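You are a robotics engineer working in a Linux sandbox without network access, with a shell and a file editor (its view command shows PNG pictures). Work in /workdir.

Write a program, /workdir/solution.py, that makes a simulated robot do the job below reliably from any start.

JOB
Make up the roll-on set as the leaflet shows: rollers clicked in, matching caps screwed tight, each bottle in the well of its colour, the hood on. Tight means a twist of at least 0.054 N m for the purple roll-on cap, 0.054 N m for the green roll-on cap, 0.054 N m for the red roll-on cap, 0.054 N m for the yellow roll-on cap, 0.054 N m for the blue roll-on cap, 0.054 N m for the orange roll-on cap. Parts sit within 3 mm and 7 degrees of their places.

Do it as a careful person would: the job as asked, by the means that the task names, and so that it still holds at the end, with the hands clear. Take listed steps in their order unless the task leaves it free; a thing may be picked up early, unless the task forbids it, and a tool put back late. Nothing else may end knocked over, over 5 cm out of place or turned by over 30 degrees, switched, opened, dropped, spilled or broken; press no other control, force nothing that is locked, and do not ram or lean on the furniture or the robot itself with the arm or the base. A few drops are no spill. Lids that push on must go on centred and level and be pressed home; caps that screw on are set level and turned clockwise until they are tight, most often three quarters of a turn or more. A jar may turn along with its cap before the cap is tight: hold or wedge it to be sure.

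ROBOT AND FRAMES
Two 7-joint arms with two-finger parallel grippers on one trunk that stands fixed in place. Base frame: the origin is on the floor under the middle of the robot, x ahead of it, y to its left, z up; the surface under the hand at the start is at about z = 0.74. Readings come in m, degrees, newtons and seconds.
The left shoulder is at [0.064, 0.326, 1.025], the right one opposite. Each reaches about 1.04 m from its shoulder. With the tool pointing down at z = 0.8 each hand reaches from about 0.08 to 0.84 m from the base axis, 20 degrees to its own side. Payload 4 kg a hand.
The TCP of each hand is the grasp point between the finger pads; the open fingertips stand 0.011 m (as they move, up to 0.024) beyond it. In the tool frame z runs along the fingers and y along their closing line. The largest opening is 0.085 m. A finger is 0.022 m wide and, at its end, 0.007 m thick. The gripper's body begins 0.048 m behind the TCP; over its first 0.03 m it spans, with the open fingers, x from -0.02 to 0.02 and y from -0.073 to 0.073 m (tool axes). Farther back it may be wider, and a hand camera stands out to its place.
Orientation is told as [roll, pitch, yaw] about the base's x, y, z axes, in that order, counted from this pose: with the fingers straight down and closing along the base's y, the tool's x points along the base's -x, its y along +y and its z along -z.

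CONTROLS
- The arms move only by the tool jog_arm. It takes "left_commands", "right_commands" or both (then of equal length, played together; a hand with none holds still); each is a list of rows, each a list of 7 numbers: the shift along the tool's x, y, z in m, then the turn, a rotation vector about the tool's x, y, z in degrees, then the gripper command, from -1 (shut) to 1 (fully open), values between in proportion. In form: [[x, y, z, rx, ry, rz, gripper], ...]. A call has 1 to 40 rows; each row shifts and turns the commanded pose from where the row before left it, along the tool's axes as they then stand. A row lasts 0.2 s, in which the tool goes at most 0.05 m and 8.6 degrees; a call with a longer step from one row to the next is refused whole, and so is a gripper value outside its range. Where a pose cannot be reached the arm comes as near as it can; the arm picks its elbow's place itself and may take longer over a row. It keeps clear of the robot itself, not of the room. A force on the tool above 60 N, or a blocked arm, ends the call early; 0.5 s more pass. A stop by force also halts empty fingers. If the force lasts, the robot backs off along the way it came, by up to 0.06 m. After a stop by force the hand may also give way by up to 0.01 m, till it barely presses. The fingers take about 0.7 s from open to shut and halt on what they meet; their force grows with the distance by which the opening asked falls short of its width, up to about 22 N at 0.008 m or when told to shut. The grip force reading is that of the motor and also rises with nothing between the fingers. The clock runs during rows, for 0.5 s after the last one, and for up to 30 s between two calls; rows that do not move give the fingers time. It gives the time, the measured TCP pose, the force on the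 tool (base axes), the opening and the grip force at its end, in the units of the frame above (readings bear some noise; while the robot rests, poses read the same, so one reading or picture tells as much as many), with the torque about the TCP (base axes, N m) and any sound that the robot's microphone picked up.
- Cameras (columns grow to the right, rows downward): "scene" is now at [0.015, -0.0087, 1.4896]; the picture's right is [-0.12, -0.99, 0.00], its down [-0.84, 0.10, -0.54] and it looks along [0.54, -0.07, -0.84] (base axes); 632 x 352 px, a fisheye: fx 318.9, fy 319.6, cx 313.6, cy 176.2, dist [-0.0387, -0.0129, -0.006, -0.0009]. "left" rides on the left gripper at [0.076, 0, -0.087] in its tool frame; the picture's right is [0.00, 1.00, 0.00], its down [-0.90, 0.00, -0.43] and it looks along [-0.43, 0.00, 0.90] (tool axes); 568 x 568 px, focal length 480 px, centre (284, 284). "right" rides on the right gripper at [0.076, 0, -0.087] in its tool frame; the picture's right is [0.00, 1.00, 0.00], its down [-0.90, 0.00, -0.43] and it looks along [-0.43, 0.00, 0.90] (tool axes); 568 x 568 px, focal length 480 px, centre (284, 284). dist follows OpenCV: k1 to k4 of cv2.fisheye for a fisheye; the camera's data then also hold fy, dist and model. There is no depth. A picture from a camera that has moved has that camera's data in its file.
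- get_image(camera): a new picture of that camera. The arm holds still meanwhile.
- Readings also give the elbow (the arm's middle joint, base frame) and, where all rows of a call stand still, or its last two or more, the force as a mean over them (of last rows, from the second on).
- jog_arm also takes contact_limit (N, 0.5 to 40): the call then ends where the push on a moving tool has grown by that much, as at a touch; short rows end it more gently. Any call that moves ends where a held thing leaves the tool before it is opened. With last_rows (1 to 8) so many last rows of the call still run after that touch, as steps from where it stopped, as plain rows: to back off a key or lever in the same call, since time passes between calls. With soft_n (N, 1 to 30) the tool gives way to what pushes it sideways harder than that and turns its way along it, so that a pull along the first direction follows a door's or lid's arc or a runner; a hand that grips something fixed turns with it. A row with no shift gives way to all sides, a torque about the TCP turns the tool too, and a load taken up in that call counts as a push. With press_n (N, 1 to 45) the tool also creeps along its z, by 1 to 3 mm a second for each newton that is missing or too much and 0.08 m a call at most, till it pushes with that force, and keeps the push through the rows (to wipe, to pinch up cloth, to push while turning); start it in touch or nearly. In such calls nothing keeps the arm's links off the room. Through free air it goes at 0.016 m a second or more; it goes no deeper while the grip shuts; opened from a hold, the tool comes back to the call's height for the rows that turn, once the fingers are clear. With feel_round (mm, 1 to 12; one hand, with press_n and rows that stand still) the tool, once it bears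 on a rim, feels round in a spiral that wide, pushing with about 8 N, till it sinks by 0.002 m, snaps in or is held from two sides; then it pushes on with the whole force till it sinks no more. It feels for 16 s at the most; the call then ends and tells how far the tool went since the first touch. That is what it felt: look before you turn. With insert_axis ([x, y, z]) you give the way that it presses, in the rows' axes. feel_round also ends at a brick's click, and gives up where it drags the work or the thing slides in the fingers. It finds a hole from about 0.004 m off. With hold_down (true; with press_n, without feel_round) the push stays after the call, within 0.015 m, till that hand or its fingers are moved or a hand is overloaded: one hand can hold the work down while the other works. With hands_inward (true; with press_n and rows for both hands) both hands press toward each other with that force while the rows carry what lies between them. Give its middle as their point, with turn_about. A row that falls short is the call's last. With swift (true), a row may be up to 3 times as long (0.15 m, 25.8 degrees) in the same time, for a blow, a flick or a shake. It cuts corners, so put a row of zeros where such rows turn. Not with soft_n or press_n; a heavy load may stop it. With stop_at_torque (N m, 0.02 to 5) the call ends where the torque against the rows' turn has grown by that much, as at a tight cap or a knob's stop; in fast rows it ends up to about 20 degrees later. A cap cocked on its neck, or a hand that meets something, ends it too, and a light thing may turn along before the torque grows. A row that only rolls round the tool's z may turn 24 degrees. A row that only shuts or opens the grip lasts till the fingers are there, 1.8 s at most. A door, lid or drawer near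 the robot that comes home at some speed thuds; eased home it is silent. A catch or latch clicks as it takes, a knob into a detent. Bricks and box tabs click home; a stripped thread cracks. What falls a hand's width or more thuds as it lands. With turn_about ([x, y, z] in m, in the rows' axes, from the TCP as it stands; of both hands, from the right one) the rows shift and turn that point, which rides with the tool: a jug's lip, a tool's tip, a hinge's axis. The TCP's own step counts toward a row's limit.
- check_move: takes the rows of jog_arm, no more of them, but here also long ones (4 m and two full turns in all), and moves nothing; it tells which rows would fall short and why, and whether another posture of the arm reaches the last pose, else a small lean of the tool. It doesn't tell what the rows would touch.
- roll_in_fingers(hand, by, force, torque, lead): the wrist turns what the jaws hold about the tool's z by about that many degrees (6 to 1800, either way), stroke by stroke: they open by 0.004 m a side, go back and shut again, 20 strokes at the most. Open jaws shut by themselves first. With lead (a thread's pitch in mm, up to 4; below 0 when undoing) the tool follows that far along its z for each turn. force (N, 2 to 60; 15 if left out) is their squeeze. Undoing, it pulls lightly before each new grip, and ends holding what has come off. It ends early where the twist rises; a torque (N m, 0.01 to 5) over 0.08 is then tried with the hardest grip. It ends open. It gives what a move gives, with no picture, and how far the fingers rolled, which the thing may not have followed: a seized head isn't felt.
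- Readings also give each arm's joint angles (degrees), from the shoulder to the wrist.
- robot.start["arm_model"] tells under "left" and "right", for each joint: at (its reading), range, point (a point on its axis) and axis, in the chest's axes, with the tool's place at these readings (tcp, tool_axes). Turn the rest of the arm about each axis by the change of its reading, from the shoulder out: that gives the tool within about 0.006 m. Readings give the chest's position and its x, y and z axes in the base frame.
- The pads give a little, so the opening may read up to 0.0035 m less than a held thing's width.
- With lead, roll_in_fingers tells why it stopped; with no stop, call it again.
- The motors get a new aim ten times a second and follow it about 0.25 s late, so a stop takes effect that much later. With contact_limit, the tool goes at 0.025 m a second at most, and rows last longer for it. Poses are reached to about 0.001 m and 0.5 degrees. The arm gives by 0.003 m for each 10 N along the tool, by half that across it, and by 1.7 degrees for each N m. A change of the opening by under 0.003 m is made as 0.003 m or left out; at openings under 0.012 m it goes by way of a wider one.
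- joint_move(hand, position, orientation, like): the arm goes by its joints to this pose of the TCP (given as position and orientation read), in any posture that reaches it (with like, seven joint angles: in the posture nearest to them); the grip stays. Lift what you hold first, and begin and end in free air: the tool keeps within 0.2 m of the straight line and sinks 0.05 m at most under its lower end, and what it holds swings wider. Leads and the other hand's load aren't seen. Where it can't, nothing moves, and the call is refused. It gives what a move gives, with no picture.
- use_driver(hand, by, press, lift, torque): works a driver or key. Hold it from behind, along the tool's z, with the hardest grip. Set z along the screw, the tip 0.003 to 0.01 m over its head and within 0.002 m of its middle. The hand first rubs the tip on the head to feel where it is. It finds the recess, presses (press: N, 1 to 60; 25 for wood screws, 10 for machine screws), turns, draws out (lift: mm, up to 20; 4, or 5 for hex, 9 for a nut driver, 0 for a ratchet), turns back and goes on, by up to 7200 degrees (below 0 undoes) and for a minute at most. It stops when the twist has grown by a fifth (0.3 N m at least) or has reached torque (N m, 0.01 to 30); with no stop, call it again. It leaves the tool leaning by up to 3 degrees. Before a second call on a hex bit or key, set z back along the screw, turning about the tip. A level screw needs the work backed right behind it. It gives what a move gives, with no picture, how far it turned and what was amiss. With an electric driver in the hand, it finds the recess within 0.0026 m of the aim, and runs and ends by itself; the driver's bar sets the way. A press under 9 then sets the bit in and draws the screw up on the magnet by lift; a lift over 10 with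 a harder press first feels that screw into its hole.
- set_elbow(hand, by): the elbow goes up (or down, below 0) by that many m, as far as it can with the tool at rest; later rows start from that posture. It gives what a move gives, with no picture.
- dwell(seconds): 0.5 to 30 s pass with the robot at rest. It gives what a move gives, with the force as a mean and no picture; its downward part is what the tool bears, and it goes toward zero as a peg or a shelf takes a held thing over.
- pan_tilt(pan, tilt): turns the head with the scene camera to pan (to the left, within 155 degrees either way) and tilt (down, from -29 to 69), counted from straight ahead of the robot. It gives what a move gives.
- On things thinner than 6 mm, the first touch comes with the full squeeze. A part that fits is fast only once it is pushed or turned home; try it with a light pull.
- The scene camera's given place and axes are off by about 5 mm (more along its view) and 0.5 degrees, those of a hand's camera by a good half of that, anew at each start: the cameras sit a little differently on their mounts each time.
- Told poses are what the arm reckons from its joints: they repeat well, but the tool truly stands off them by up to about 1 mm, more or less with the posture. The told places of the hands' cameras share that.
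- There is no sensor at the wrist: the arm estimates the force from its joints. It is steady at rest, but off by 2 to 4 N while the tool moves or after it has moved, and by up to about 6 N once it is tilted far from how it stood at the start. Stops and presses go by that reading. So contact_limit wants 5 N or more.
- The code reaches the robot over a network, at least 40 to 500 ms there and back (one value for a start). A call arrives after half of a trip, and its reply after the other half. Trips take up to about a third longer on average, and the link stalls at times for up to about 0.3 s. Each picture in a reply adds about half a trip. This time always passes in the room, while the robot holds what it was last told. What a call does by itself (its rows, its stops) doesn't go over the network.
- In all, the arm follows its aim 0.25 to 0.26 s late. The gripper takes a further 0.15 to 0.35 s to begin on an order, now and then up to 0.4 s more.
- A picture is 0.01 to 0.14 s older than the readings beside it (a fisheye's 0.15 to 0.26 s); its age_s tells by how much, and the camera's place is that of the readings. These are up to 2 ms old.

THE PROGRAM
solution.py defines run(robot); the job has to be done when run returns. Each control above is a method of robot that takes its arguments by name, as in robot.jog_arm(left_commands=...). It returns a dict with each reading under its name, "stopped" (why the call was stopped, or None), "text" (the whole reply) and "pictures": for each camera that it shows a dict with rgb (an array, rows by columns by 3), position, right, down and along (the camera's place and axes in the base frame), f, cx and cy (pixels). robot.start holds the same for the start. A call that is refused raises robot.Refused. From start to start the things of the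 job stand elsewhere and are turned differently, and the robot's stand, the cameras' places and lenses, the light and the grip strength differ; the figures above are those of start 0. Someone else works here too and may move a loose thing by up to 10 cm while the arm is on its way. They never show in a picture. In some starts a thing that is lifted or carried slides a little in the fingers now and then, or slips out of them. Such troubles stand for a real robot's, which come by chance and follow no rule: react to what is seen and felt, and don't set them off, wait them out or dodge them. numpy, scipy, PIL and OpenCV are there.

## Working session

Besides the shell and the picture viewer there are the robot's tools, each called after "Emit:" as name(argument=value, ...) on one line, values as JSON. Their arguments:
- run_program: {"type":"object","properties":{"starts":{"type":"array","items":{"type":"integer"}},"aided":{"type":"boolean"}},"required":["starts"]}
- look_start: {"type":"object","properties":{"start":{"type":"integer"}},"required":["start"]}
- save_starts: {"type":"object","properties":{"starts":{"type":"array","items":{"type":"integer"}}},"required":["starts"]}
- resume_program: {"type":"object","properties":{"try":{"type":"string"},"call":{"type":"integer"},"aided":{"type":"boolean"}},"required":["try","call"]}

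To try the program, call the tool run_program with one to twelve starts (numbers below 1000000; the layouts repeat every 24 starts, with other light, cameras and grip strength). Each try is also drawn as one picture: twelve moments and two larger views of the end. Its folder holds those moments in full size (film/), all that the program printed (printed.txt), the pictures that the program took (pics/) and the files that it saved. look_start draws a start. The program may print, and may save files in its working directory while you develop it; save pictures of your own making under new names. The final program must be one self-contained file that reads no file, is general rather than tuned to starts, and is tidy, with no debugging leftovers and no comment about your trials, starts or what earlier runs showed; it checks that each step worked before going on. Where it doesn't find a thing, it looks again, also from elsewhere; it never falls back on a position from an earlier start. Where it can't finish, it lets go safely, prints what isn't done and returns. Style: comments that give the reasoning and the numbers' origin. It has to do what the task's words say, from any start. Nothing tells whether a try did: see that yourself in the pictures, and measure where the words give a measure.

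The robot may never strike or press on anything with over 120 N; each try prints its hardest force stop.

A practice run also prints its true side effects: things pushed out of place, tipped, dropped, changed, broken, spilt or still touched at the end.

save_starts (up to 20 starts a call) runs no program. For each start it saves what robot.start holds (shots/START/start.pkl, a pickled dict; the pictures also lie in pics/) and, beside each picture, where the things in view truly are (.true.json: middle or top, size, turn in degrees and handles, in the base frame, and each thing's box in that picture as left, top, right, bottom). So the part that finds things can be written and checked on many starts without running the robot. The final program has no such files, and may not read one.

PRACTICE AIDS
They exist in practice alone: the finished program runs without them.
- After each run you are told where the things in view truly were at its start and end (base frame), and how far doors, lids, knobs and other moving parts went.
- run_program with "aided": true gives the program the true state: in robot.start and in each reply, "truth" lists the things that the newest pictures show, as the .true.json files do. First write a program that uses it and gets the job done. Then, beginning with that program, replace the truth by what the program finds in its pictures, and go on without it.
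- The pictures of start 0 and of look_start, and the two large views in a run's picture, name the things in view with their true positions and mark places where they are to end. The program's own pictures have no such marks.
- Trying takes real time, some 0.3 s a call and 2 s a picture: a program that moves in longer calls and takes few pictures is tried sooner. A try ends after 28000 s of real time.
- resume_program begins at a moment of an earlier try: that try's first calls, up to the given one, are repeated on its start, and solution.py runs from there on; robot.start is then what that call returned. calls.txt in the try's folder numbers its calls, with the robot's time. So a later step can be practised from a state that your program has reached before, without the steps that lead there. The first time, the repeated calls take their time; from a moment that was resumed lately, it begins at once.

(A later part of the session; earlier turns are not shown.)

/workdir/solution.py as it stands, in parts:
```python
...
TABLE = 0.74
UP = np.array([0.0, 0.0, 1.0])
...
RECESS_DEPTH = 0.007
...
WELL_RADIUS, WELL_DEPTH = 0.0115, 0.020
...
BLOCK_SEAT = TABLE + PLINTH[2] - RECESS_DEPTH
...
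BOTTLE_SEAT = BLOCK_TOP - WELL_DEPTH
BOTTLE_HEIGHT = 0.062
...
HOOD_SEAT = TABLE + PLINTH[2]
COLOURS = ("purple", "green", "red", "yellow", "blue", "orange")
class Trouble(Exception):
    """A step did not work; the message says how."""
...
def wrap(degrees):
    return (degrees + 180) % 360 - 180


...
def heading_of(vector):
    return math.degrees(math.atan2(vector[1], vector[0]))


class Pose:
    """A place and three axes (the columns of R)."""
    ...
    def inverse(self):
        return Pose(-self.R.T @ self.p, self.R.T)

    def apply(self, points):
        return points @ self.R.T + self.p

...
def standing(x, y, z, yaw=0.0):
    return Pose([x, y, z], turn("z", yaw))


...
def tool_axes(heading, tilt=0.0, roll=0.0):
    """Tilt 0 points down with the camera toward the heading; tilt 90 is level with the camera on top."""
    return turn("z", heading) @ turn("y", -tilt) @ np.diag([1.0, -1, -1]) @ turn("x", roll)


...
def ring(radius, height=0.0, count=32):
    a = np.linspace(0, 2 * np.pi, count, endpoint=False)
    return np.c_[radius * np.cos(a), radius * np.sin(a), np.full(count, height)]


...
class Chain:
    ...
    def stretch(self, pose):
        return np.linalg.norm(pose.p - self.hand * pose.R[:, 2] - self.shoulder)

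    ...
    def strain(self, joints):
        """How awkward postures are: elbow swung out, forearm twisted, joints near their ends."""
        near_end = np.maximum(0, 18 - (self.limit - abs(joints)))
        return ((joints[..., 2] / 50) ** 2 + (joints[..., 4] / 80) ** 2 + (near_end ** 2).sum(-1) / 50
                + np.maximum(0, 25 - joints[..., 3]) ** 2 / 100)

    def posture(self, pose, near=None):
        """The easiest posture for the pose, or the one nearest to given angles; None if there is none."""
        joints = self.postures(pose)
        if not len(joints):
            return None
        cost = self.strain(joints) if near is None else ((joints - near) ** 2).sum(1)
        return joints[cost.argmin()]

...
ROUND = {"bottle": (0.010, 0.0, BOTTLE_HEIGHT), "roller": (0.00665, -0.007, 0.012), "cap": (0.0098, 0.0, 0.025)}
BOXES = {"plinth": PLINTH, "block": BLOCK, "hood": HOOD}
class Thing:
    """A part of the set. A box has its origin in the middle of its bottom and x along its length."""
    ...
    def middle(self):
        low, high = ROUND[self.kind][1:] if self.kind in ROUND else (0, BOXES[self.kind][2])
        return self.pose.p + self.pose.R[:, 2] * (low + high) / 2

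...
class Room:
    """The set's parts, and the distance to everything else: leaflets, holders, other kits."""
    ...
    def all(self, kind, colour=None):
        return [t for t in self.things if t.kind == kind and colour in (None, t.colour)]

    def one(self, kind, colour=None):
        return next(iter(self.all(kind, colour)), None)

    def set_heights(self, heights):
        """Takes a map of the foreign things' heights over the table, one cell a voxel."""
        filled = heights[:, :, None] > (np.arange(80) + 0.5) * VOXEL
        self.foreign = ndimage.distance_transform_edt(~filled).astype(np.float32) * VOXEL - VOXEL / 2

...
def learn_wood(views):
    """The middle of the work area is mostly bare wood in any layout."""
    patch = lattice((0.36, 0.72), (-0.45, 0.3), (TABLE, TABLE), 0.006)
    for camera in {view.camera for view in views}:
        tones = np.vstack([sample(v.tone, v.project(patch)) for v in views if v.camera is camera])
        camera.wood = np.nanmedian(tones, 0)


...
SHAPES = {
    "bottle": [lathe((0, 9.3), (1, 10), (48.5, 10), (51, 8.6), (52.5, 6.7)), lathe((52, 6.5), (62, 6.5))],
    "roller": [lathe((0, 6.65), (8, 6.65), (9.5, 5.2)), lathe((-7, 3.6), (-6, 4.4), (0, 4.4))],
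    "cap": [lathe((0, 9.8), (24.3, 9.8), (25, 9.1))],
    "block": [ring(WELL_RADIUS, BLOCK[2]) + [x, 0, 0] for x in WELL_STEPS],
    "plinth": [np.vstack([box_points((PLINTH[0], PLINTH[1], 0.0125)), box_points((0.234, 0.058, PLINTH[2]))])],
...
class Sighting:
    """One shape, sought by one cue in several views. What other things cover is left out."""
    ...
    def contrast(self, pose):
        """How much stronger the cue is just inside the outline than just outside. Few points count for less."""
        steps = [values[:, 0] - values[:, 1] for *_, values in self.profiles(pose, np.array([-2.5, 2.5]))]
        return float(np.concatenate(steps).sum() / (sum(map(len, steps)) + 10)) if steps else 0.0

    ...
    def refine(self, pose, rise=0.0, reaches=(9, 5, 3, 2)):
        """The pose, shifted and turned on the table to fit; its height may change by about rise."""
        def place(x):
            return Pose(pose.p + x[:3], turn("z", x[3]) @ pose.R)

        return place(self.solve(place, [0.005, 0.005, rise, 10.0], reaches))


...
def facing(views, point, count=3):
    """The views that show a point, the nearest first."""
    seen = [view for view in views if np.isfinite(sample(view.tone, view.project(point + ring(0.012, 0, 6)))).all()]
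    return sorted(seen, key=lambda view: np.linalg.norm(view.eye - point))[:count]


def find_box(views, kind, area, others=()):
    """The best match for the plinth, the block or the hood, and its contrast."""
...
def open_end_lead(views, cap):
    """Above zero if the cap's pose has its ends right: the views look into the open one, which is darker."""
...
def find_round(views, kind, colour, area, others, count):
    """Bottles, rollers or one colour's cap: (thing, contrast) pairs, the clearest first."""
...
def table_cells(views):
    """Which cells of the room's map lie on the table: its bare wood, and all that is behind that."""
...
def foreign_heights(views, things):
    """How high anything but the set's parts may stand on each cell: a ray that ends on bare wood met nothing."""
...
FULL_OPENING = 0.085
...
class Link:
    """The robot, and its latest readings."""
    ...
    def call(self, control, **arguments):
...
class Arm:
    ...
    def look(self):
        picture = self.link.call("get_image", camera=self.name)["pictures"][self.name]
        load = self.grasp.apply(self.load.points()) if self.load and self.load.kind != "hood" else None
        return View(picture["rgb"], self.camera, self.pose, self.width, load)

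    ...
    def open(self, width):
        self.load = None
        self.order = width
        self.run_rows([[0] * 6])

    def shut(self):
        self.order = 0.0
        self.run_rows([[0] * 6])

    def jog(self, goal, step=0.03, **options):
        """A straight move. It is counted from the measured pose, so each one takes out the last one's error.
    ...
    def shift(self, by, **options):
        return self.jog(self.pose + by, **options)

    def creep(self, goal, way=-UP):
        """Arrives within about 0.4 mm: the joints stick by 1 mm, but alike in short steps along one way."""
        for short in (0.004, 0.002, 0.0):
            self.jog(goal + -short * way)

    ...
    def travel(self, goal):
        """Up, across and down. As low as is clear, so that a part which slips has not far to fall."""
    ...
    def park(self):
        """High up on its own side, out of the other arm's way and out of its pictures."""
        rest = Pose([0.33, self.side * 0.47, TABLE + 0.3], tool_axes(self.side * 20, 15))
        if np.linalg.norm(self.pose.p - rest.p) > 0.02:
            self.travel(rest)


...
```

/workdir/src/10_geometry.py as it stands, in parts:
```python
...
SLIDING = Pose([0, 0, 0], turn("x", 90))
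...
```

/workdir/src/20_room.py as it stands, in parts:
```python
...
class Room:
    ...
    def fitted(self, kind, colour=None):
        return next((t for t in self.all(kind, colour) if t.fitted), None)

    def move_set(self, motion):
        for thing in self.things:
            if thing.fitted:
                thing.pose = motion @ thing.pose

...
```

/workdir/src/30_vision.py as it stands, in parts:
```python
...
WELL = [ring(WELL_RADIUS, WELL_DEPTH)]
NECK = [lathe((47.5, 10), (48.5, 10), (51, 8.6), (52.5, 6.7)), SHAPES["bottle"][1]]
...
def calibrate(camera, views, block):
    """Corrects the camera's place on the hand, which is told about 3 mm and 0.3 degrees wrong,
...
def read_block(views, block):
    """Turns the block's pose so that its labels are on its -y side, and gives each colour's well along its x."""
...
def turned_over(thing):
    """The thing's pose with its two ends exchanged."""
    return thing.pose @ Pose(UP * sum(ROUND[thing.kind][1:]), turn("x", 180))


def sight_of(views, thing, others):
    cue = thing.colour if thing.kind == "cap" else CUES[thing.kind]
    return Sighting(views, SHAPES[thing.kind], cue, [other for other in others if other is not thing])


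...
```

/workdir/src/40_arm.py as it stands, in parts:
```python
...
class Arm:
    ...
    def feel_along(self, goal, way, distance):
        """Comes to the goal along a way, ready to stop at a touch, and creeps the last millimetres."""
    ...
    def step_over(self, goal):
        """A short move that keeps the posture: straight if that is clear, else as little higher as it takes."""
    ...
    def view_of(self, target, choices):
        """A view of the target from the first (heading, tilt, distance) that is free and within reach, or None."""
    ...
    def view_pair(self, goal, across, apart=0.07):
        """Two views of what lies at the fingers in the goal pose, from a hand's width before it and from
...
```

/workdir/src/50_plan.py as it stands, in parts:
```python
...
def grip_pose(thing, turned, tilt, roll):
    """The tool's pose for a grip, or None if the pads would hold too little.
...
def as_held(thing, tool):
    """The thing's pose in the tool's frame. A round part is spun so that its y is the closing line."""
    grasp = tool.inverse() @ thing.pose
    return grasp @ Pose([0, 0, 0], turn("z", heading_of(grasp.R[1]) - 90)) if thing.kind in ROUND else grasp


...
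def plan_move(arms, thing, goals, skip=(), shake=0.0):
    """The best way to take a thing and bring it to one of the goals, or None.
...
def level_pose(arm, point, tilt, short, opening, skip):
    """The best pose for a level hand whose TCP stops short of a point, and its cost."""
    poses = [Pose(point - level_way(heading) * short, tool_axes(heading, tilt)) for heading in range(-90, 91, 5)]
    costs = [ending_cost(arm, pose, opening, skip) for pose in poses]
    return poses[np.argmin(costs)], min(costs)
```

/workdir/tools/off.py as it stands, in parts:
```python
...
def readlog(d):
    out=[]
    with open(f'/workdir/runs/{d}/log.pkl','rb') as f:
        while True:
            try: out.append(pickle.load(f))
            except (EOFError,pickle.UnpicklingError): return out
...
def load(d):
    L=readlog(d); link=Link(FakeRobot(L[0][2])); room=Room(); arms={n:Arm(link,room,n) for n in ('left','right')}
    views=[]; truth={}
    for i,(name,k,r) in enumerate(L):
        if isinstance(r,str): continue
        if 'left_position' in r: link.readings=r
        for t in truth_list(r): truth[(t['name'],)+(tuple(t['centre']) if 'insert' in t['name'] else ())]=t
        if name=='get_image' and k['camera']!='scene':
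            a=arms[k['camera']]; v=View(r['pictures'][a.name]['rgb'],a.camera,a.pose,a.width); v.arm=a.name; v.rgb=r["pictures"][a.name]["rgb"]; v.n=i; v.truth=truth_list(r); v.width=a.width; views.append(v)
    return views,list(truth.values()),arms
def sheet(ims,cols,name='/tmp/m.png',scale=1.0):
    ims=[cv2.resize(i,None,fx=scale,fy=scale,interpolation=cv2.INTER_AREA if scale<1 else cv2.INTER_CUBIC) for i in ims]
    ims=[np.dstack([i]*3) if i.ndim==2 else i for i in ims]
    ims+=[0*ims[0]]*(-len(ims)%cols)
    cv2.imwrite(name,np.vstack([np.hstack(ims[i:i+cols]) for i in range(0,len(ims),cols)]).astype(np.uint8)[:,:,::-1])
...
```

```bash
cd /workdir; cat > src/60_job.py <<'E'
# ---------------------------------------------------------------- the job

# For each kind: how far it goes into its place, and how much too high it may end.
FITS = {"block": (RECESS_DEPTH, 0.003), "bottle": (WELL_DEPTH, 0.005), "roller": (0.007, 0.0035),
        "cap": (0.0165, 0.003), "hood": (0.081, 0.005)}
# A cap that rests on its thread has its open end this far above the bottle's bottom; two turns take it 5 mm down.
CAP_REST, CAP_TRAVEL, THREAD_PITCH = 0.0575, 0.005, 2.6
# The job asks for 0.054 N m. The wrist's reading is rough, so nearly twice that is given.
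TIGHT = 0.1
# A true part's outline has a contrast of 0.35 or more.
SEEN = 0.25


class Job:
    def __init__(self, robot):
        self.link, self.room = Link(robot), Room()
        self.arms = [Arm(self.link, self.room, name) for name in ("left", "right")]
        self.wells = None
        self.shake = 0.0

    def alone(self, arm):
        for other in self.arms:
            if other is not arm:
                other.park()

    # ------------------------------------------------------------ taking stock

    def sweep(self):
        """Overlapping views straight down on the table. After a failure they are taken from elsewhere."""
        views, axes = [], tool_axes(0, 25.5)
        aside = np.random.default_rng(round(self.shake * 100)).uniform(-0.03, 0.03, 3) * [1, 1, 0] * (self.shake > 0)
        for arm, ys in zip(self.arms, ((0.36, 0.22, 0.08), (-0.47, -0.33, -0.19, -0.05))):
            self.alone(arm)
            arm.open(FULL_OPENING)
            for row, x in enumerate((0.44, 0.58, 0.72)):
                for y in ys[::(-1) ** row]:
                    arm.travel(Pose(aside + [x, y, TABLE + 0.38] - axes @ arm.camera.mount.p, axes))
                    views.append(arm.look())
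        return views

    def take_stock(self, views):
        """Finds every part that is not yet in the set, and maps what else is on the table."""
        room = self.room
        room.things = [thing for thing in room.things if thing.fitted]
        room.table = table_cells(views)

        def keep(found, count=1):
            for thing, score in sorted(found, key=lambda match: -match[1]):
                apart = all(np.linalg.norm(thing.middle - other.middle) > 0.01 for other in room.things)
                if score > SEEN and apart and count > 0:
                    room.things.append(thing)
                    count -= 1

        if not room.one("block"):
            keep(find_box(views, "block", []))
        if not room.one("plinth"):
            keep(find_box(views, "plinth", room.things))
        if not room.one("hood"):
            keep(find_box(views, "hood", room.things))
        for colour in COLOURS:
            if not room.one("cap", colour):
                keep(find_round(views, "cap", colour, room.things, 1))
        missing = [colour for colour in COLOURS if not room.one("bottle", colour)]
        bottles = find_round(views, "bottle", None, room.things, len(missing)) if missing else []
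        for colour in missing:
            keep([match for match in bottles if match[0].colour == colour])
        missing = len(COLOURS) - len(room.all("roller"))
        if missing:
            keep(find_round(views, "roller", None, room.things, missing), missing)
        room.set_heights(foreign_heights(views, room.things))

    def calibrate_cameras(self, views):
        """Each camera looks at the block from all four sides; these views also show its labels."""
        block, close = self.need("block"), []
        for arm in self.arms[::-1]:
            self.alone(arm)
            choices = [[(block.pose.yaw + side + off, tilt, 0.21) for off in (0, 20, -20) for tilt in (0, 12, 25, 38, 50)]
                       for side in (0, 90, 180, 270)]
            around = [view for view in (arm.view_of(block.middle, choice) for choice in choices) if view]
            far = facing([view for view in views if view.camera is arm.camera], block.middle, 2)
            block.pose = calibrate(arm.camera, around + far, block.pose)
            close += around
        self.wells = read_block(close + facing(views, block.middle, 6), block)

    def survey(self):
        views = self.sweep()
        if self.wells is None:
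            learn_wood(views)
            self.take_stock(views)
            self.calibrate_cameras(views)
        self.take_stock(views)
        if not self.room.fitted("block"):
            read_block(facing(views, self.need("block").middle, 12), self.need("block"))
        self.need("plinth").fitted = True

    def need(self, kind, colour=None):
        thing = self.room.one(kind, colour)
        if thing is None:
            raise Trouble(f"the {Thing(kind, None, colour)} is nowhere to be seen")
        return thing

    # ------------------------------------------------------------ taking and putting

    def locate(self, thing, views):
        """Measures a loose part again from close by."""
        sighting = sight_of(views, thing, self.room.things)
        thing.pose = sighting.refine(thing.pose, 0.006, 12.0 if thing.lies else 2.0 * (thing.kind in BOXES), 0.001)
        if sighting.contrast(thing.pose) < SEEN * 0.8:
            raise Trouble(f"the {thing} is not where it was")

    def check_ends(self, arm, cap):
        """A lying cap's ends look alike from above, so the camera looks at one of them from a slant."""
        axis = heading_of(cap.pose.R[:, 2])
        view = arm.view_of(cap.middle, [(axis + side, tilt, 0.18) for tilt in (60, -10, 50, 0) for side in (0, 180)])
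        if view:
            self.locate(cap, [view])
            if open_end_lead([view], cap) < 0:
                cap.pose = turned_over(cap)
                return False
        return True

    def pick_up(self, thing, plan):
        arm = plan.arm
        width, opening = GRIPS[thing.kind][:2]
        self.alone(arm)
        arm.open(opening)
        if thing.kind == "cap" and thing.lies and not self.check_ends(arm, thing):
            return False
        tool = grip_pose(thing, *plan.grip)
        self.locate(thing, arm.view_pair(tool, tool.R[:, 1]))
        tool = grip_pose(thing, *plan.grip)
        arm.step_over(tool + -0.06 * tool.R[:, 2])
        arm.feel_along(tool, tool.R[:, 2], 0.03)
        arm.shut()
        if abs(arm.width - width) > 0.003:
            raise Trouble(f"the fingers did not get the {thing}")
        # The pads square the part and bring it to their middle.
        grasp = as_held(thing, tool) + tool.R.T @ (tool.p - arm.pose.p) * [1, 0, 1]
        arm.load, arm.grasp, arm.held_width = thing, grasp, arm.width
        arm.look(at_load=True)
        arm.shift(UP * 0.03, step=0.01)
        arm.look(at_load=True)
        return True

    def lower(self, arm, goal, entry, gap, offsets):
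        """Sets the load down till it touches. Where that is too high, it is tried again a little to the side."""
        tool = goal @ arm.grasp.inverse()
        arm.step_over(tool + UP * (entry + 0.012))
        arm.look(at_load=True)
        for offset in offsets:
            arm.creep(tool + offset + UP * (entry + 0.003))
            for _ in range(2):
                arm.jog(tool + offset + -0.004 * UP, step=0.002, contact_limit=6)
                if arm.pose.p[2] - tool.p[2] < gap:
                    return
            arm.shift(UP * 0.008, step=0.004)
        raise Trouble(f"the {arm.load} does not go in")

    def let_go(self, arm):
        arm.open(arm.width + RELEASE)
        arm.shift(-0.05 * arm.pose.R[:, 2], step=0.01)

    def seat(self, kind, colour):
        """The pose that a part has in the set."""
        plinth = self.need("plinth").pose
        if kind in BOXES:
            return plinth + UP * ((BLOCK_SEAT if kind == "block" else HOOD_SEAT) - TABLE)
        if kind == "bottle":
            return plinth @ Pose([self.wells[colour], 0, BOTTLE_SEAT - TABLE])
        return self.room.fitted("bottle", colour).pose + UP * (BOTTLE_HEIGHT if kind == "roller" else CAP_REST)

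    def align_set(self, views, shape, cue, pose, spin=0.0, others=()):
        """Finds one feature of the set again and moves the whole set with it; gives that motion."""
        sighting = Sighting(views, shape, cue, others)
        found = sighting.refine(pose, 0.006, spin, 0.0005)
        if sighting.contrast(found) < SEEN * 0.6:
            raise Trouble("the set is not where it was")
        motion = Pose([*found.p[:2], pose.p[2]], found.R) @ pose.inverse()
        self.room.move_set(motion)
        return motion

    def aim(self, arm, goal, kind, colour):
        """Looks at the place that the load goes to; gives the goal as it is seen now."""
        tool = goal @ arm.grasp.inverse() + UP * FITS[kind][0]
        room = self.room
        if kind in BOXES:
            views = arm.view_pair(tool + UP * 0.05, goal.R[:, 1], 0.1)
            hiding = [thing for thing in room.things if thing.kind != "plinth" and thing is not arm.load]
            return self.align_set(views, SHAPES["plinth"], "dark", room.one("plinth").pose, 2.0, hiding) @ goal
        views = arm.view_pair(tool, tool.R[:, 1])
        if kind == "bottle":
            return self.align_set(views, WELL, "dark", goal, others=[t for t in room.all("bottle") if t.fitted]) @ goal
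        return self.align_set(views, NECK, "dark", room.fitted("bottle", colour).pose, others=room.all("roller", colour)) @ goal

    def fit(self, kind, colour):
        """Brings one part to its place."""
        room, seat = self.room, self.seat(kind, colour)
        goals = [seat, seat @ standing(0, 0, 0, 180)] if kind == "hood" else [seat]
        below = [thing for thing in room.things if thing.fitted and (thing.colour == colour or kind in BOXES)]
        loose = [thing for thing in room.all(kind) if not thing.fitted and thing.colour in (None, colour)]
        if not loose:
            raise Trouble(f"the {Thing(kind, None, colour)} is nowhere to be seen")
        for thing in loose:
            plan = plan_move(self.arms, thing, goals, below, self.shake)
            if plan:
                break
        else:
            raise Trouble(f"no hand can bring the {loose[0]} to its place")
        if not self.pick_up(thing, plan):
            return
        arm = plan.arm
        goal = self.aim(arm, plan.goal, kind, colour)
        offsets = [np.zeros(3)] + list(ring(0.001, 0, 4) @ seat.R.T)
        snaps = self.link.snaps
        self.lower(arm, goal, *FITS[kind], offsets)
        self.let_go(arm)
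        thing.pose, thing.colour, thing.fitted = goal, colour, True
        thing.fast = kind == "roller" and self.link.snaps > snaps

    # ------------------------------------------------------------ making fast

    def level_hand(self, arms, point, tilt, opening, skip):
        choices = [(arm, *level_pose(arm, point, tilt, 0.012, opening, skip)) for arm in arms]
        arm, pose, cost = min(choices, key=lambda choice: choice[2])
        if cost == math.inf:
            raise Trouble("no hand gets at the set from the front")
        return arm, pose

    def press(self, colour):
        """Presses a roller's ball with the side of the shut fingers. It snaps in at about 19 N."""
        roller = self.room.fitted("roller", colour)
        skip = [roller, self.room.fitted("bottle", colour)]
        arms = sorted(self.arms, key=lambda arm: np.linalg.norm(arm.pose.p - roller.pose.p))[:1]
        arm, pose = self.level_hand(arms, roller.pose.p + UP * (ROUND["roller"][2] + 0.011), 90, 0.0, skip)
        self.alone(arm)
        arm.travel(pose + UP * 0.02)
        arm.shut()
        arm.creep(pose + UP * 0.005)
        snaps = self.link.snaps
        for force in (24, 34):
            arm.jog(pose + -0.035 * UP, step=0.0015, contact_limit=force)
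            arm.jog(pose + UP * 0.005, step=0.005)
            if self.link.snaps > snaps:
                roller.fast = True
                break
        arm.shift(UP * 0.02)
        if not roller.fast:
            raise Trouble(f"the {roller} did not snap in")

    def turning_pose(self, arm, cap):
        """The pose straight above a cap in which the wrist has most room to roll, and its cost."""
        poses = [Pose(cap.pose.p + UP * 0.0375, tool_axes(heading)) for heading in range(0, 360, 15)]
        joints = [arm.chain.posture(pose) for pose in poses]
        costs = [math.inf if j is None else arm.chain.strain(j) + (j[6] / 40) ** 2 + arm.chain.stretch(pose) * 50
                 for j, pose in zip(joints, poses)]
        return poses[np.argmin(costs)], min(costs)

    def tighten(self, colour):
        """One hand holds the bottle from the front while the other turns the cap from above."""
        room = self.room
        bottle, cap = room.fitted("bottle", colour), room.fitted("cap", colour)
        skip = [thing for thing in room.things if thing.fitted and thing.colour == colour] + [room.one("block")]
        turner = min(self.arms, key=lambda arm: self.turning_pose(arm, cap)[1])
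        if self.turning_pose(turner, cap)[1] == math.inf:
            raise Trouble(f"no hand gets above the {cap}")
        holder, hold = self.level_hand([arm for arm in self.arms if arm is not turner], bottle.pose.p + UP * 0.037, 82, 0.028, skip)
        self.alone(holder)
        holder.open(0.028)
        hold = self.align_set(holder.view_pair(hold, hold.R[:, 1]), SHAPES["cap"], colour, cap.pose) @ hold
        holder.step_over(hold + -0.06 * hold.R[:, 2])
        holder.feel_along(hold, hold.R[:, 2], 0.04)
        holder.shut()
        if abs(holder.width - GRIPS["bottle"][0]) > 0.003:
            raise Trouble(f"the fingers did not get the {bottle}")
        turner.open(0.028)
        above = self.turning_pose(turner, cap)[0]
        above = self.align_set(turner.view_pair(above, above.R[:, 1]), SHAPES["cap"], colour, cap.pose) @ above
        turner.step_over(above + UP * 0.03)
        turner.feel_along(above, -UP, 0.025)
        stops = 0
        for _ in range(6):
            reply = self.link.call("roll_in_fingers", hand=turner.name, by=360, force=15, torque=TIGHT, lead=THREAD_PITCH)
            stops = stops + 1 if "torque" in (reply["stopped"] or "") else 0
            if stops == 2:
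                break
        turner.order = turner.width
        turner.shift(UP * 0.04, step=0.01)
        self.let_go(holder)
        if stops < 2:
            raise Trouble(f"the {cap} does not come tight")
        cap.pose, cap.fast = cap.pose + -CAP_TRAVEL * UP, True

    # ------------------------------------------------------------ the order of work

    def open_steps(self):
        """What is still to do, in the leaflet's order."""
        room = self.room
        row = sorted(COLOURS, key=self.wells.get) if self.wells else COLOURS
        steps = [(self.fit, "block", None)] + [(self.fit, "bottle", colour) for colour in row]
        for colour in row:
            steps += [(self.fit, "roller", colour), (self.press, "roller", colour)]
        steps += [(self.fit, "cap", colour) for colour in row] + [(self.tighten, "cap", colour) for colour in row]
        steps += [(self.fit, "hood", None)]
        parts = [room.fitted(kind, colour) for _, kind, colour in steps]
        return [step for step, part in zip(steps, parts) if not (part and (step[0] == self.fit or part.fast))]

    def work(self):
        self.survey()
        while self.open_steps():
            action, kind, colour = self.open_steps()[0]
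            action(*([kind] if action == self.fit else []), colour)
        self.alone(None)


def run(robot):
    Job(robot).work()
E
cat > tools/dev.py <<'E'


# ======================= development wrapper (never part of the final file)
import pickle as _pk, time as _tm, traceback as _tb, sys as _sys
np.set_printoptions(precision=1, suppress=True, linewidth=200)
_run = run
def _truth(r):
    T = (r.get('truth') if isinstance(r, dict) else None) or []
    return T['things'] if isinstance(T, dict) else T
class _Rec:
    def __init__(s, robot):
        s._r = robot; s.Refused = robot.Refused; s.start = robot.start; s.n = 0; s.log = open('log.pkl', 'wb'); s.truth = []; s.t = 0
        _pk.dump(('start', {}, robot.start), s.log)
    def __getattr__(s, name):
        def f(**k):
            s.n += 1
            try: r = getattr(s._r, name)(**k)
            except s.Refused as e:
                _pk.dump((name, k, str(e)), s.log); raise
            _pk.dump((name, k, r), s.log); s.log.flush()
            if name == 'get_image': s.truth = _truth(r)
            s.t = r.get('t', s.t)
            heard = [l for l in r['text'].split('\n') if 'heard' in l]
            if r.get('stopped') or heard:
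                h = k.get('hand') or ('left' if 'left_commands' in k else 'right')
                _note('     [%d %s] %s %s z=%.4f F=%s %s' % (s.n, name, (r.get('stopped') or '')[:90], heard or '', r[h + '_position'][2], r[h + '_wrist_force'], r.get('fingers rolled', '')))
            return r
        return f
_NOTES = None
def _note(text):
    global _NOTES
    _NOTES = _NOTES or open('notes.txt', 'w')
    _NOTES.write(text + '\n'); _NOTES.flush()
_KEY = {'block': 'well block', 'roller': 'insert', 'cap': 'roll-on cap', 'bottle': 'roll-on bottle', 'hood': 'display hood', 'plinth': 'plinth'}
def _err(thing, pose=None):
    t = Thing(thing.kind, pose or thing.pose)
    c = [x for x in REC.truth if _KEY[t.kind] in x['name']]
    if not c: return ''
    x = min(c, key=lambda x: np.linalg.norm(x['centre'] - t.middle))
    e = 1000 * (t.middle - x['centre'])
    return 'err %s' % e + (' yaw %.1f' % (wrap(2 * (t.pose.yaw - x['yaw'])) / 2) if t.kind in BOXES else ' h %.0f' % wrap(heading_of(t.pose.R[:, 2]) - x['yaw']) if t.lies else '') + ' tilt %s' % x.get('tilt')
def _hook(cls, name, after=None, before=None):
    f = getattr(cls, name)
    def g(self, *a, **k):
        if before: before(self, *a, **k)
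        r = f(self, *a, **k)
        if after: after(self, r, *a, **k)
        return r
    g.__name__ = name
    setattr(cls, name, g)
for _n in ('fit', 'press', 'tighten', 'survey', 'put_aside', 'drag'):
    if hasattr(Job, _n): _hook(Job, _n, before=lambda s, *a, _n=_n, **k: _note('%s %s  (call %d, t=%.0f)' % (_n, ' '.join(map(str, a)), REC.n, REC.t)))
_hook(Job, 'take_stock', lambda s, r, *a: _note('  stock ' + ', '.join('%s(%.3f,%.3f%s)' % (t, *t.middle[:2], 'L' * t.lies) for t in s.room.things if not t.fitted)))
_hook(Job, 'pick_up', before=lambda s, t, p: _note('  plan %s (%.3f,%.3f) %s %s cost %.1f' % (t, *t.middle[:2], p.arm.name, p.grip, p.cost)))
_hook(Job, 'locate', lambda s, r, t, v: _note('  locate [%d] %s contrast %.2f %s' % (REC.n, t, sight_of(v, t, s.room.things).contrast(t.pose), _err(t))))
def _al(s, r, views, shape, cue, pose, spin=0.0, others=()):
    p = r @ pose; kind = 'plinth' if shape is SHAPES['plinth'] else 'bottle' if shape is NECK else 'cap' if shape is SHAPES['cap'] else None
    _note('  align [%d] moved %s yaw %.2f contrast %.2f %s' % (REC.n, 1000 * (p.p - pose.p)[:2], r.yaw, Sighting(views, shape, cue, others).contrast(p), _err(Thing(kind, p)) if kind else _err(s.room.one('block'))))
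_hook(Job, 'align_set', _al)
def _lk(s, r, at_load=False):
    if at_load and s.load:
        sg = sight_of([r], s.load, []); e = SLIDING @ s.grasp; f = sg.refine(e, 0.004, 10.0); d = SLIDING.inverse() @ f
        _note('  inhand [%d] w=%.4f c0 %.2f c %.2f shift %s spin %.1f | %s' % (REC.n, s.width, sg.contrast(e), sg.contrast(f), 1000 * (d.apply(sg.middle) - s.grasp.apply(sg.middle)), wrap(heading_of((f.R @ e.R.T)[:, 0])), _err(s.load, s.pose @ s.grasp)))
_hook(Arm, 'look', _lk)
_hook(Job, 'lower', lambda s, r, arm, goal, *a: _note('  lowered [%d] %s' % (REC.n, 1000 * (arm.pose.p - (goal @ arm.grasp.inverse()).p))))
_ti = Trouble.__init__
def _tr(self, *a): _note('  !! [%d] %s' % (REC.n, a[0])); _ti(self, *a)
Trouble.__init__ = _tr
def run(robot):
    global REC
    REC = _Rec(robot)
    try: _run(REC)
    except Exception: print(_tb.format_exc()[-900:])
    print('calls', REC.n, 't', REC.t)
E
cat > tools/mk.sh <<'E'
#!/bin/bash
cd /workdir; cat src/*.py tools/dev.py > solution.py; python -m py_compile solution.py && echo built; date
E
chmod +x tools/mk.sh; tools/mk.sh; python - <<'E'
import pickle
f=open('/workdir/runs/016_start0/log.pkl','rb'); n,k,r=pickle.load(f); print(r['truth'][:3] if isinstance(r['truth'],list) else r['truth']['things'][:3]); print(r['arm_model']['left']['range'])
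E
```

```text
built
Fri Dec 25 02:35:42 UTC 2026
[{'name': 'dark wooden plinth', 'centre': [0.635, 0.033, 0.747], 'size': [0.236, 0.06, 0.014], 'yaw': -80.0, 'tilt': 0, 'foot_top_z': [0.74, 0.754]}, {'name': 'bamboo well block', 'centre': [0.381, -0.014, 0.755], 'size': [0.216, 0.038, 0.03], 'yaw': 92.0, 'tilt': 0, 'foot_top_z': [0.74, 0.77]}, {'name': 'purple lavender roll-on bottle', 'centre': [0.491, 0.045, 0.771], 'size': [0.02, 0.02, 0.062], 'yaw': -160.0, 'tilt': 0, 'foot_top_z': [0.74, 0.802]}]
[[-175.0, 175.0], [-126.0, 126.0], [-175.0, 175.0], [2.0, 145.0], [-175.0, 175.0], [-117.0, 117.0], [-175.0, 175.0]]
```

Emit:
run_program(starts=[2], aided=true)

```text
start 2: the program ran to its end; ended at 146 s after 76 calls; force stops 0; side effects: none; picture: runs/017_start2/film.png
truly, at the start (base frame, m): dark wooden plinth middle [0.675, -0.04, 0.747], turned -90.0 degrees; bamboo well block middle [0.605, 0.019, 0.755], turned -91.0 degrees; purple lavender roll-on bottle middle [0.711, 0.113, 0.771], turned -72.0 degrees; green tea tree roll-on bottle middle [0.653, 0.236, 0.771], turned 44.0 degrees; red rosehip roll-on bottle middle [0.577, 0.257, 0.771], turned 70.0 degrees; yellow chamomile roll-on bottle middle [0.673, 0.309, 0.771], turned -148.0 degrees; blue juniper roll-on bottle middle [0.582, 0.367, 0.771], turned 161.0 degrees; orange neroli roll-on bottle middle [0.61, 0.19, 0.771], turned -41.0 degrees; clear display hood middle [0.765, -0.054, 0.794], turned -100.0 degrees; white roller insert middle [0.699, -0.39, 0.746], turned 61.0 degrees; white roller insert middle [0.789, -0.25, 0.746], turned -86.0 degrees; white roller insert middle [0.508, -0.098, 0.746], turned -56.0 degrees; white roller insert middle [0.541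, -0.266, 0.746], turned 107.0 degrees; white roller insert middle [0.593, -0.134, 0.746], turned -42.0 degrees; white roller insert middle [0.531, -0.152, 0.746], turned 170.0 degrees; purple roll-on cap middle [0.583, -0.332, 0.75], turned 18.0 degrees
truly, at the end (base frame, m): dark wooden plinth middle [0.675, -0.04, 0.747], turned -90.0 degrees; bamboo well block middle [0.605, 0.019, 0.755], turned -91.0 degrees; purple lavender roll-on bottle middle [0.711, 0.113, 0.771], turned -72.0 degrees; green tea tree roll-on bottle middle [0.653, 0.236, 0.771], turned 44.0 degrees; red rosehip roll-on bottle middle [0.577, 0.257, 0.771], turned 70.0 degrees; yellow chamomile roll-on bottle middle [0.673, 0.309, 0.771], turned -148.0 degrees; blue juniper roll-on bottle middle [0.582, 0.367, 0.771], turned 161.0 degrees; orange neroli roll-on bottle middle [0.61, 0.19, 0.771], turned -41.0 degrees; clear display hood middle [0.765, -0.054, 0.794], turned -100.0 degrees; white roller insert middle [0.789, -0.25, 0.746], turned -86.0 degrees; white roller insert middle [0.508, -0.098, 0.746], turned -56.0 degrees; white roller insert middle [0.593, -0.134, 0.746], turned -42.0 degrees; white roller insert middle [0.531, -0.152, 0.746], turned 170.0 degrees; purple roll-on cap middle [0.583, -0.332, 0.75], turned 18.0 degrees; green roll-on cap middle [0.438, 0.294, 0.75], turned 125.0 degrees; red roll-on cap middle [0.535, 0.116, 0.75], turned -37.0 degrees
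"solution.py", line 1591, in g
    if after: after(self, r, *a, **k)
              ~~~~~^^^^^^^^^^^^^^^^^^
  File "solution.py", line 1597, in <lambda>
    _hook(Job, 'take_stock', lambda s, r, *a: _note('  stock ' + ', '.join('%s(%.3f,%.3f%s)' % (t, *t.middle[:2], 'L' * t.lies) for t in s.room.things if not t.fitted)))
                                                                 ~~~~~~~~~^^^^^^^^^^^^^^^^^^^^^^^^^^^^^^^^^^^^^^^^^^^^^^^^^^^^^^^^^^^^^^^^^^^^^^^^^^^^^^^^^^^^^^^^^^^^^
  File "solution.py", line 1597, in <genexpr>
    _hook(Job, 'take_stock', lambda s, r, *a: _note('  stock ' + ', '.join('%s(%.3f,%.3f%s)' % (t, *t.middle[:2], 'L' * t.lies) for t in s.room.things if not t.fitted)))
                                                                                                                  ~~~~^~~~~~~~
TypeError: can't multiply sequence by non-int of type 'numpy.bool'

calls 76 t 145.6
```

```bash
cd /workdir; sed -i "s/'L' \* t.lies/'L' * int(t.lies)/" tools/dev.py; tools/mk.sh
```

```text
built
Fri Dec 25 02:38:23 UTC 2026
```

Emit:
run_program(starts=[2], aided=true)

```text
start 2: the program ran to its end; ended at 378 s after 160 calls; force stops 0; side effects: ro block is still touched; picture: runs/018_start2/film.png
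truly, at the start (base frame, m): dark wooden plinth middle [0.675, -0.04, 0.747], turned -90.0 degrees; bamboo well block middle [0.605, 0.019, 0.755], turned -91.0 degrees; purple lavender roll-on bottle middle [0.711, 0.113, 0.771], turned -72.0 degrees; green tea tree roll-on bottle middle [0.653, 0.236, 0.771], turned 44.0 degrees; red rosehip roll-on bottle middle [0.577, 0.257, 0.771], turned 70.0 degrees; yellow chamomile roll-on bottle middle [0.673, 0.309, 0.771], turned -148.0 degrees; blue juniper roll-on bottle middle [0.582, 0.367, 0.771], turned 161.0 degrees; orange neroli roll-on bottle middle [0.61, 0.19, 0.771], turned -41.0 degrees; clear display hood middle [0.765, -0.054, 0.794], turned -100.0 degrees; white roller insert middle [0.699, -0.39, 0.746], turned 61.0 degrees; white roller insert middle [0.789, -0.25, 0.746], turned -86.0 degrees; white roller insert middle [0.508, -0.098, 0.746], turned -56.0 degrees; white roller insert middle [0.541, -0.266, 0.746], turned 107.0 degrees; white roller insert middle [0.593, -0.134, 0.746], turned -42.0 degrees; white roller insert middle [0.531, -0.152, 0.746], turned 170.0 degrees; purple roll-on cap middle [0.583, -0.332, 0.75], turned 18.0 degrees
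truly, at the end (base frame, m): dark wooden plinth middle [0.677, -0.039, 0.747], turned -90.0 degrees; bamboo well block middle [0.674, -0.034, 0.777], turned -90.0 degrees; purple lavender roll-on bottle middle [0.711, 0.113, 0.771], turned -72.0 degrees; green tea tree roll-on bottle middle [0.653, 0.236, 0.771], turned 44.0 degrees; red rosehip roll-on bottle middle [0.577, 0.257, 0.771], turned 70.0 degrees; yellow chamomile roll-on bottle middle [0.673, 0.309, 0.771], turned -148.0 degrees; blue juniper roll-on bottle middle [0.582, 0.367, 0.771], turned 161.0 degrees; orange neroli roll-on bottle middle [0.61, 0.19, 0.771], turned -41.0 degrees; clear display hood middle [0.765, -0.054, 0.794], turned -100.0 degrees; purple roll-on cap middle [0.583, -0.332, 0.75], turned 18.0 degrees; green roll-on cap middle [0.438, 0.294, 0.75], turned 125.0 degrees; red roll-on cap middle [0.535, 0.116, 0.75], turned -37.0 degrees; orange roll-on cap middle [0.463, -0.035, 0.75], turned 81.0 degrees; roller holder middle [0.675, -0.265, 0.747], turned -90.0 degrees; leaflet middle [0.946, -0.033, 0.873], turned -90.0 degrees
Traceback (most recent call last):
  File "solution.py", line 1616, in run
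    try: _run(REC)
         ~~~~^^^^^
  File "solution.py", line 1544, in run
    Job(robot).work()
    ~~~~~~~~~~~~~~~^^
  File "solution.py", line 1539, in work
    action(*([kind] if action == self.fit else []), colour)
    ~~~~~~^^^^^^^^^^^^^^^^^^^^^^^^^^^^^^^^^^^^^^^^^^^^^^^^^
  File "solution.py", line 1590, in g
    r = f(self, *a, **k)
  File "solution.py", line 1443, in fit
    self.lower(arm, goal, *FITS[kind], offsets)
    ~~~~~~~~~~^^^^^^^^^^^^^^^^^^^^^^^^^^^^^^^^^
  File "solution.py", line 1590, in g
    r = f(self, *a, **k)
  File "solution.py", line 1385, in lower
    raise Trouble(f"the {arm.load} does not go in")
<run_path>.Trouble: the block does not go in

calls 160 t 377.7
```

```bash
cd /workdir; cat runs/018_start2/notes.txt
```

```text
survey   (call 0, t=0)
  stock block(0.605,0.020), plinth(0.678,-0.034), hood(0.767,-0.054), purple cap(0.584,-0.332L), green cap(0.437,0.295L), red cap(0.536,0.117L), yellow cap(0.776,-0.210L), blue cap(0.611,-0.385L), orange cap(0.465,-0.036L), purple bottle(0.712,0.115), green bottle(0.654,0.237), red bottle(0.578,0.259), yellow bottle(0.674,0.311), blue bottle(0.582,0.369), orange bottle(0.611,0.192), roller(0.510,-0.099L), roller(0.702,-0.391L), roller(0.533,-0.153L), roller(0.594,-0.135L), roller(0.543,-0.267L), roller(0.792,-0.252L)
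  stock block(0.605,0.019), plinth(0.675,-0.041), hood(0.765,-0.055), purple cap(0.583,-0.332L), green cap(0.438,0.293L), red cap(0.536,0.115L), yellow cap(0.773,-0.210L), blue cap(0.609,-0.385L), orange cap(0.464,-0.036L), purple bottle(0.711,0.113), green bottle(0.654,0.235), red bottle(0.578,0.257), yellow bottle(0.674,0.309), blue bottle(0.582,0.367), orange bottle(0.611,0.190), roller(0.699,-0.390L), roller(0.508,-0.099L), roller(0.531,-0.152L), roller(0.789,-0.251L), roller(0.593,-0.135L), roller(0.541,-0.266L)
fit block None  (call 102, t=254)
  plan block (0.605,0.019) right (180, -10, 0) cost 1.8
  locate [111] block contrast 0.67 err [-0.2  0.1  0. ] yaw -0.4 tilt 0
  inhand [119] w=0.0381 c0 0.27 c 0.56 shift [ 0.4 -0.   0.6] spin -0.3 | err [ 0.3 -0.9  0. ] yaw -0.5 tilt 0
  inhand [121] w=0.0381 c0 0.27 c 0.55 shift [ 0.4 -0.   0.6] spin -0.3 | err [ 0.  -1.1 -0.2] yaw -0.5 tilt 0
  align [127] moved [-0.2  5. ] yaw 0.07 contrast 0.38 err [0.2 4.2 0. ] yaw -0.0 tilt 0
  inhand [130] w=0.0381 c0 0.27 c 0.56 shift [ 0.4 -0.   0.6] spin -0.3 | err [-0.1 -0.7 -0.3] yaw -0.2 tilt 0
     [134 jog_arm] stopped in row 7 (right hand): the force on the tool changed by as much as was asked; the   z=0.7878 F=[0.6, 0.1, 2.2] 
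     [135 jog_arm] stopped in row 5 (right hand): the force on the tool changed by as much as was asked; the   z=0.7877 F=[1.0, 0.1, 1.7] 
     [140 jog_arm] stopped in row 6 (right hand): the force on the tool changed by as much as was asked; the   z=0.7877 F=[0.1, -0.6, 2.3] 
     [141 jog_arm] stopped in row 4 (right hand): the force on the tool changed by as much as was asked; the   z=0.7876 F=[0.7, -1.3, 2.1] 
     [146 jog_arm] stopped in row 7 (right hand): the force on the tool changed by as much as was asked; the   z=0.7879 F=[0.8, -1.0, 3.5] 
     [147 jog_arm] stopped in row 4 (right hand): the force on the tool changed by as much as was asked; the   z=0.7879 F=[0.7, -1.5, 3.4] 
     [152 jog_arm] stopped in row 5 (right hand): the force on the tool changed by as much as was asked; the   z=0.7911 F=[0.5, -0.3, 2.1] 
     [153 jog_arm] stopped in row 4 (right hand): the force on the tool changed by as much as was asked; the   z=0.7911 F=[0.1, -0.4, 2.5] 
     [158 jog_arm] stopped in row 5 (right hand): the force on the tool changed by as much as was asked; the   z=0.7911 F=[0.0, 0.2, 2.7] 
     [159 jog_arm] stopped in row 4 (right hand): the force on the tool changed by as much as was asked; the   z=0.7912 F=[0.5, 0.3, 3.3] 
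  !! [160] the block does not go in
```

```bash
cd /workdir; cat > /tmp/v.py <<'E'
exec(open('/workdir/tools/off.py').read())
L=readlog(sys.argv[1]); ims=[]
for n in sys.argv[2:]:
    n=int(n)
    while L[n][0]!='get_image': n-=1
    im=L[n][2]['pictures'][L[n][1]['camera']]['rgb'].copy(); cv2.putText(im,str(n),(5,20),0,0.6,(255,255,0),2); ims.append(im)
sheet(ims,min(3,len(ims)),scale=1.0 if len(ims)<3 else 0.75)
E
python /tmp/v.py 018_start2 110 111 119 125 127 130; tail -3 runs/018_start2/calls.txt | cut -c1-200
```

```text
158 374.4 s jog_arm
159 376.1 s jog_arm
160 377.7 s jog_arm
```

View /tmp/m.png

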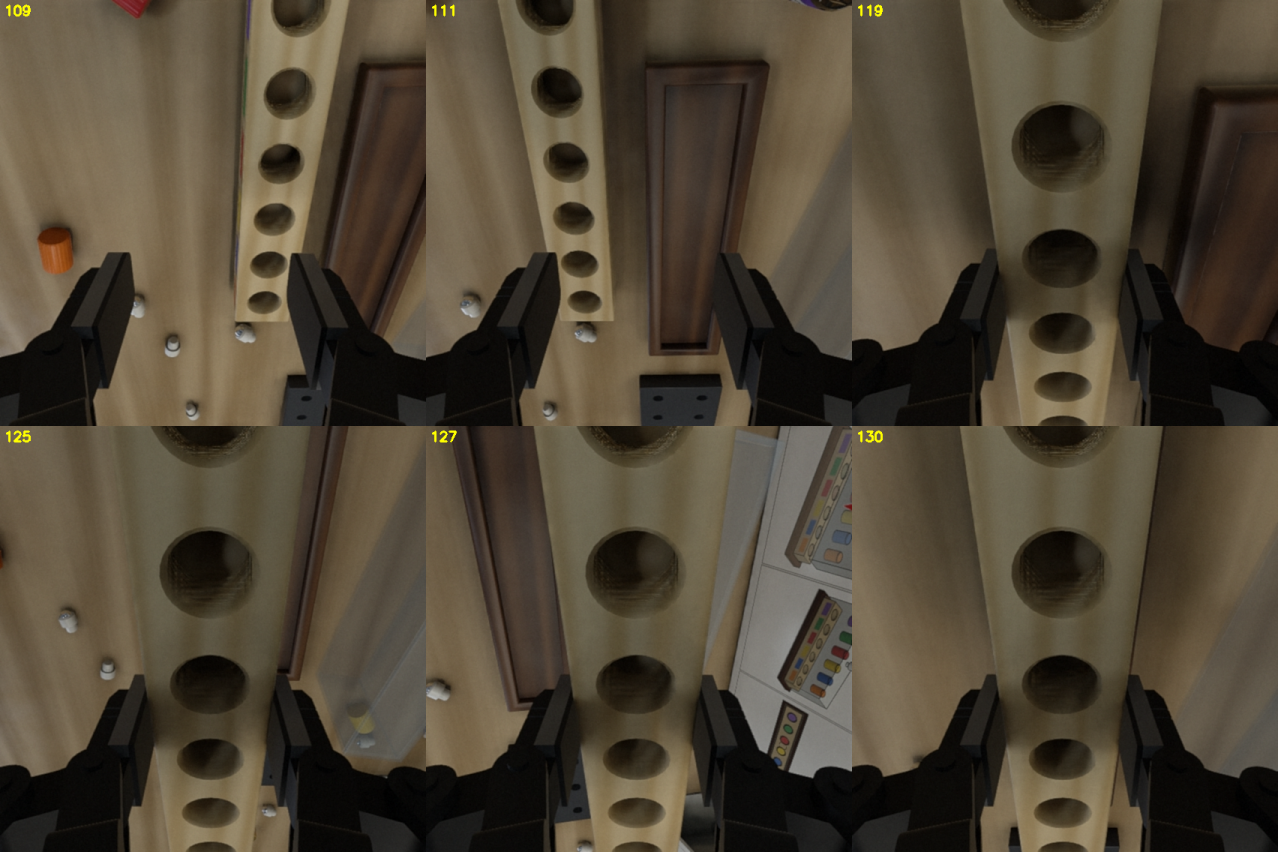

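```bash
cd /workdir; python - <<'E'
p='src/60_job.py'; s=open(p).read()
old=s[s.index("    def aim(self"):s.index("    def fit(self")]
new='''    def aim_ahead(self, thing, plan):
        """The block and the hood hide the plinth's ends from the hand that holds them, so it looks beforehand."""
        arm, plinth = plan.arm, self.need("plinth")
        self.alone(arm)
        tool = plan.goal @ as_held(thing, grip_pose(thing, *plan.grip)).inverse()
        hover = Pose([*plinth.pose.p[:2], TABLE + 0.11], tool.R)
        views = arm.view_pair(hover, plinth.pose.R @ [0.8, 0.6, 0], 0.14)
        plan.goal = self.align_set(views, SHAPES["plinth"], "dark", plinth.pose, 2.0, self.hiding(plinth)) @ plan.goal

    def hiding(self, thing):
        return [other for other in self.room.things if other is not thing and all(other is not arm.load for arm in self.arms)]

    def aim(self, arm, goal, kind, colour):
        """Looks at the place that the load goes to; gives the goal as it is seen now."""
        tool = goal @ arm.grasp.inverse() + UP * FITS[kind][0]
        room = self.room
        if kind in BOXES:
            plinth = room.one("plinth")
            views = arm.view_pair(tool, goal.R[:, 1], 0.12)
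            if Sighting(views, SHAPES["plinth"], "dark", self.hiding(plinth)).contrast(plinth.pose) < SEEN * 0.6:
                raise Trouble("the set is not where it was")
            return goal
        views = arm.view_pair(tool, tool.R[:, 1])
        if kind == "bottle":
            return self.align_set(views, WELL, "dark", goal, others=[t for t in room.all("bottle") if t.fitted]) @ goal
        return self.align_set(views, NECK, "dark", room.fitted("bottle", colour).pose, others=room.all("roller", colour)) @ goal

'''
s=s.replace(old,new)
s=s.replace('''        if not self.pick_up(thing, plan):''','''        if kind in BOXES:
            self.aim_ahead(thing, plan)
        if not self.pick_up(thing, plan):''')
open(p,'w').write(s)
p='tools/dev.py'; s=open(p).read()
s=s.replace("(call %d, t=%.0f)' % (_n, ' '.join(map(str, a)), REC.n, REC.t)","(call %d, t=%.0f, real %.0f, cpu %.0f)' % (_n, ' '.join(map(str, a)), REC.n, REC.t, _tm.time() - _T0, _tm.process_time())").replace("_run = run","_run = run; _T0 = _tm.time()")
s=s.replace("print(_tb.format_exc()[-900:])","_note(_tb.format_exc()); print(_tb.format_exc()[-200:])")
open(p,'w').write(s)
E
tools/mk.sh
```

```text
built
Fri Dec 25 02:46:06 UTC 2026
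```

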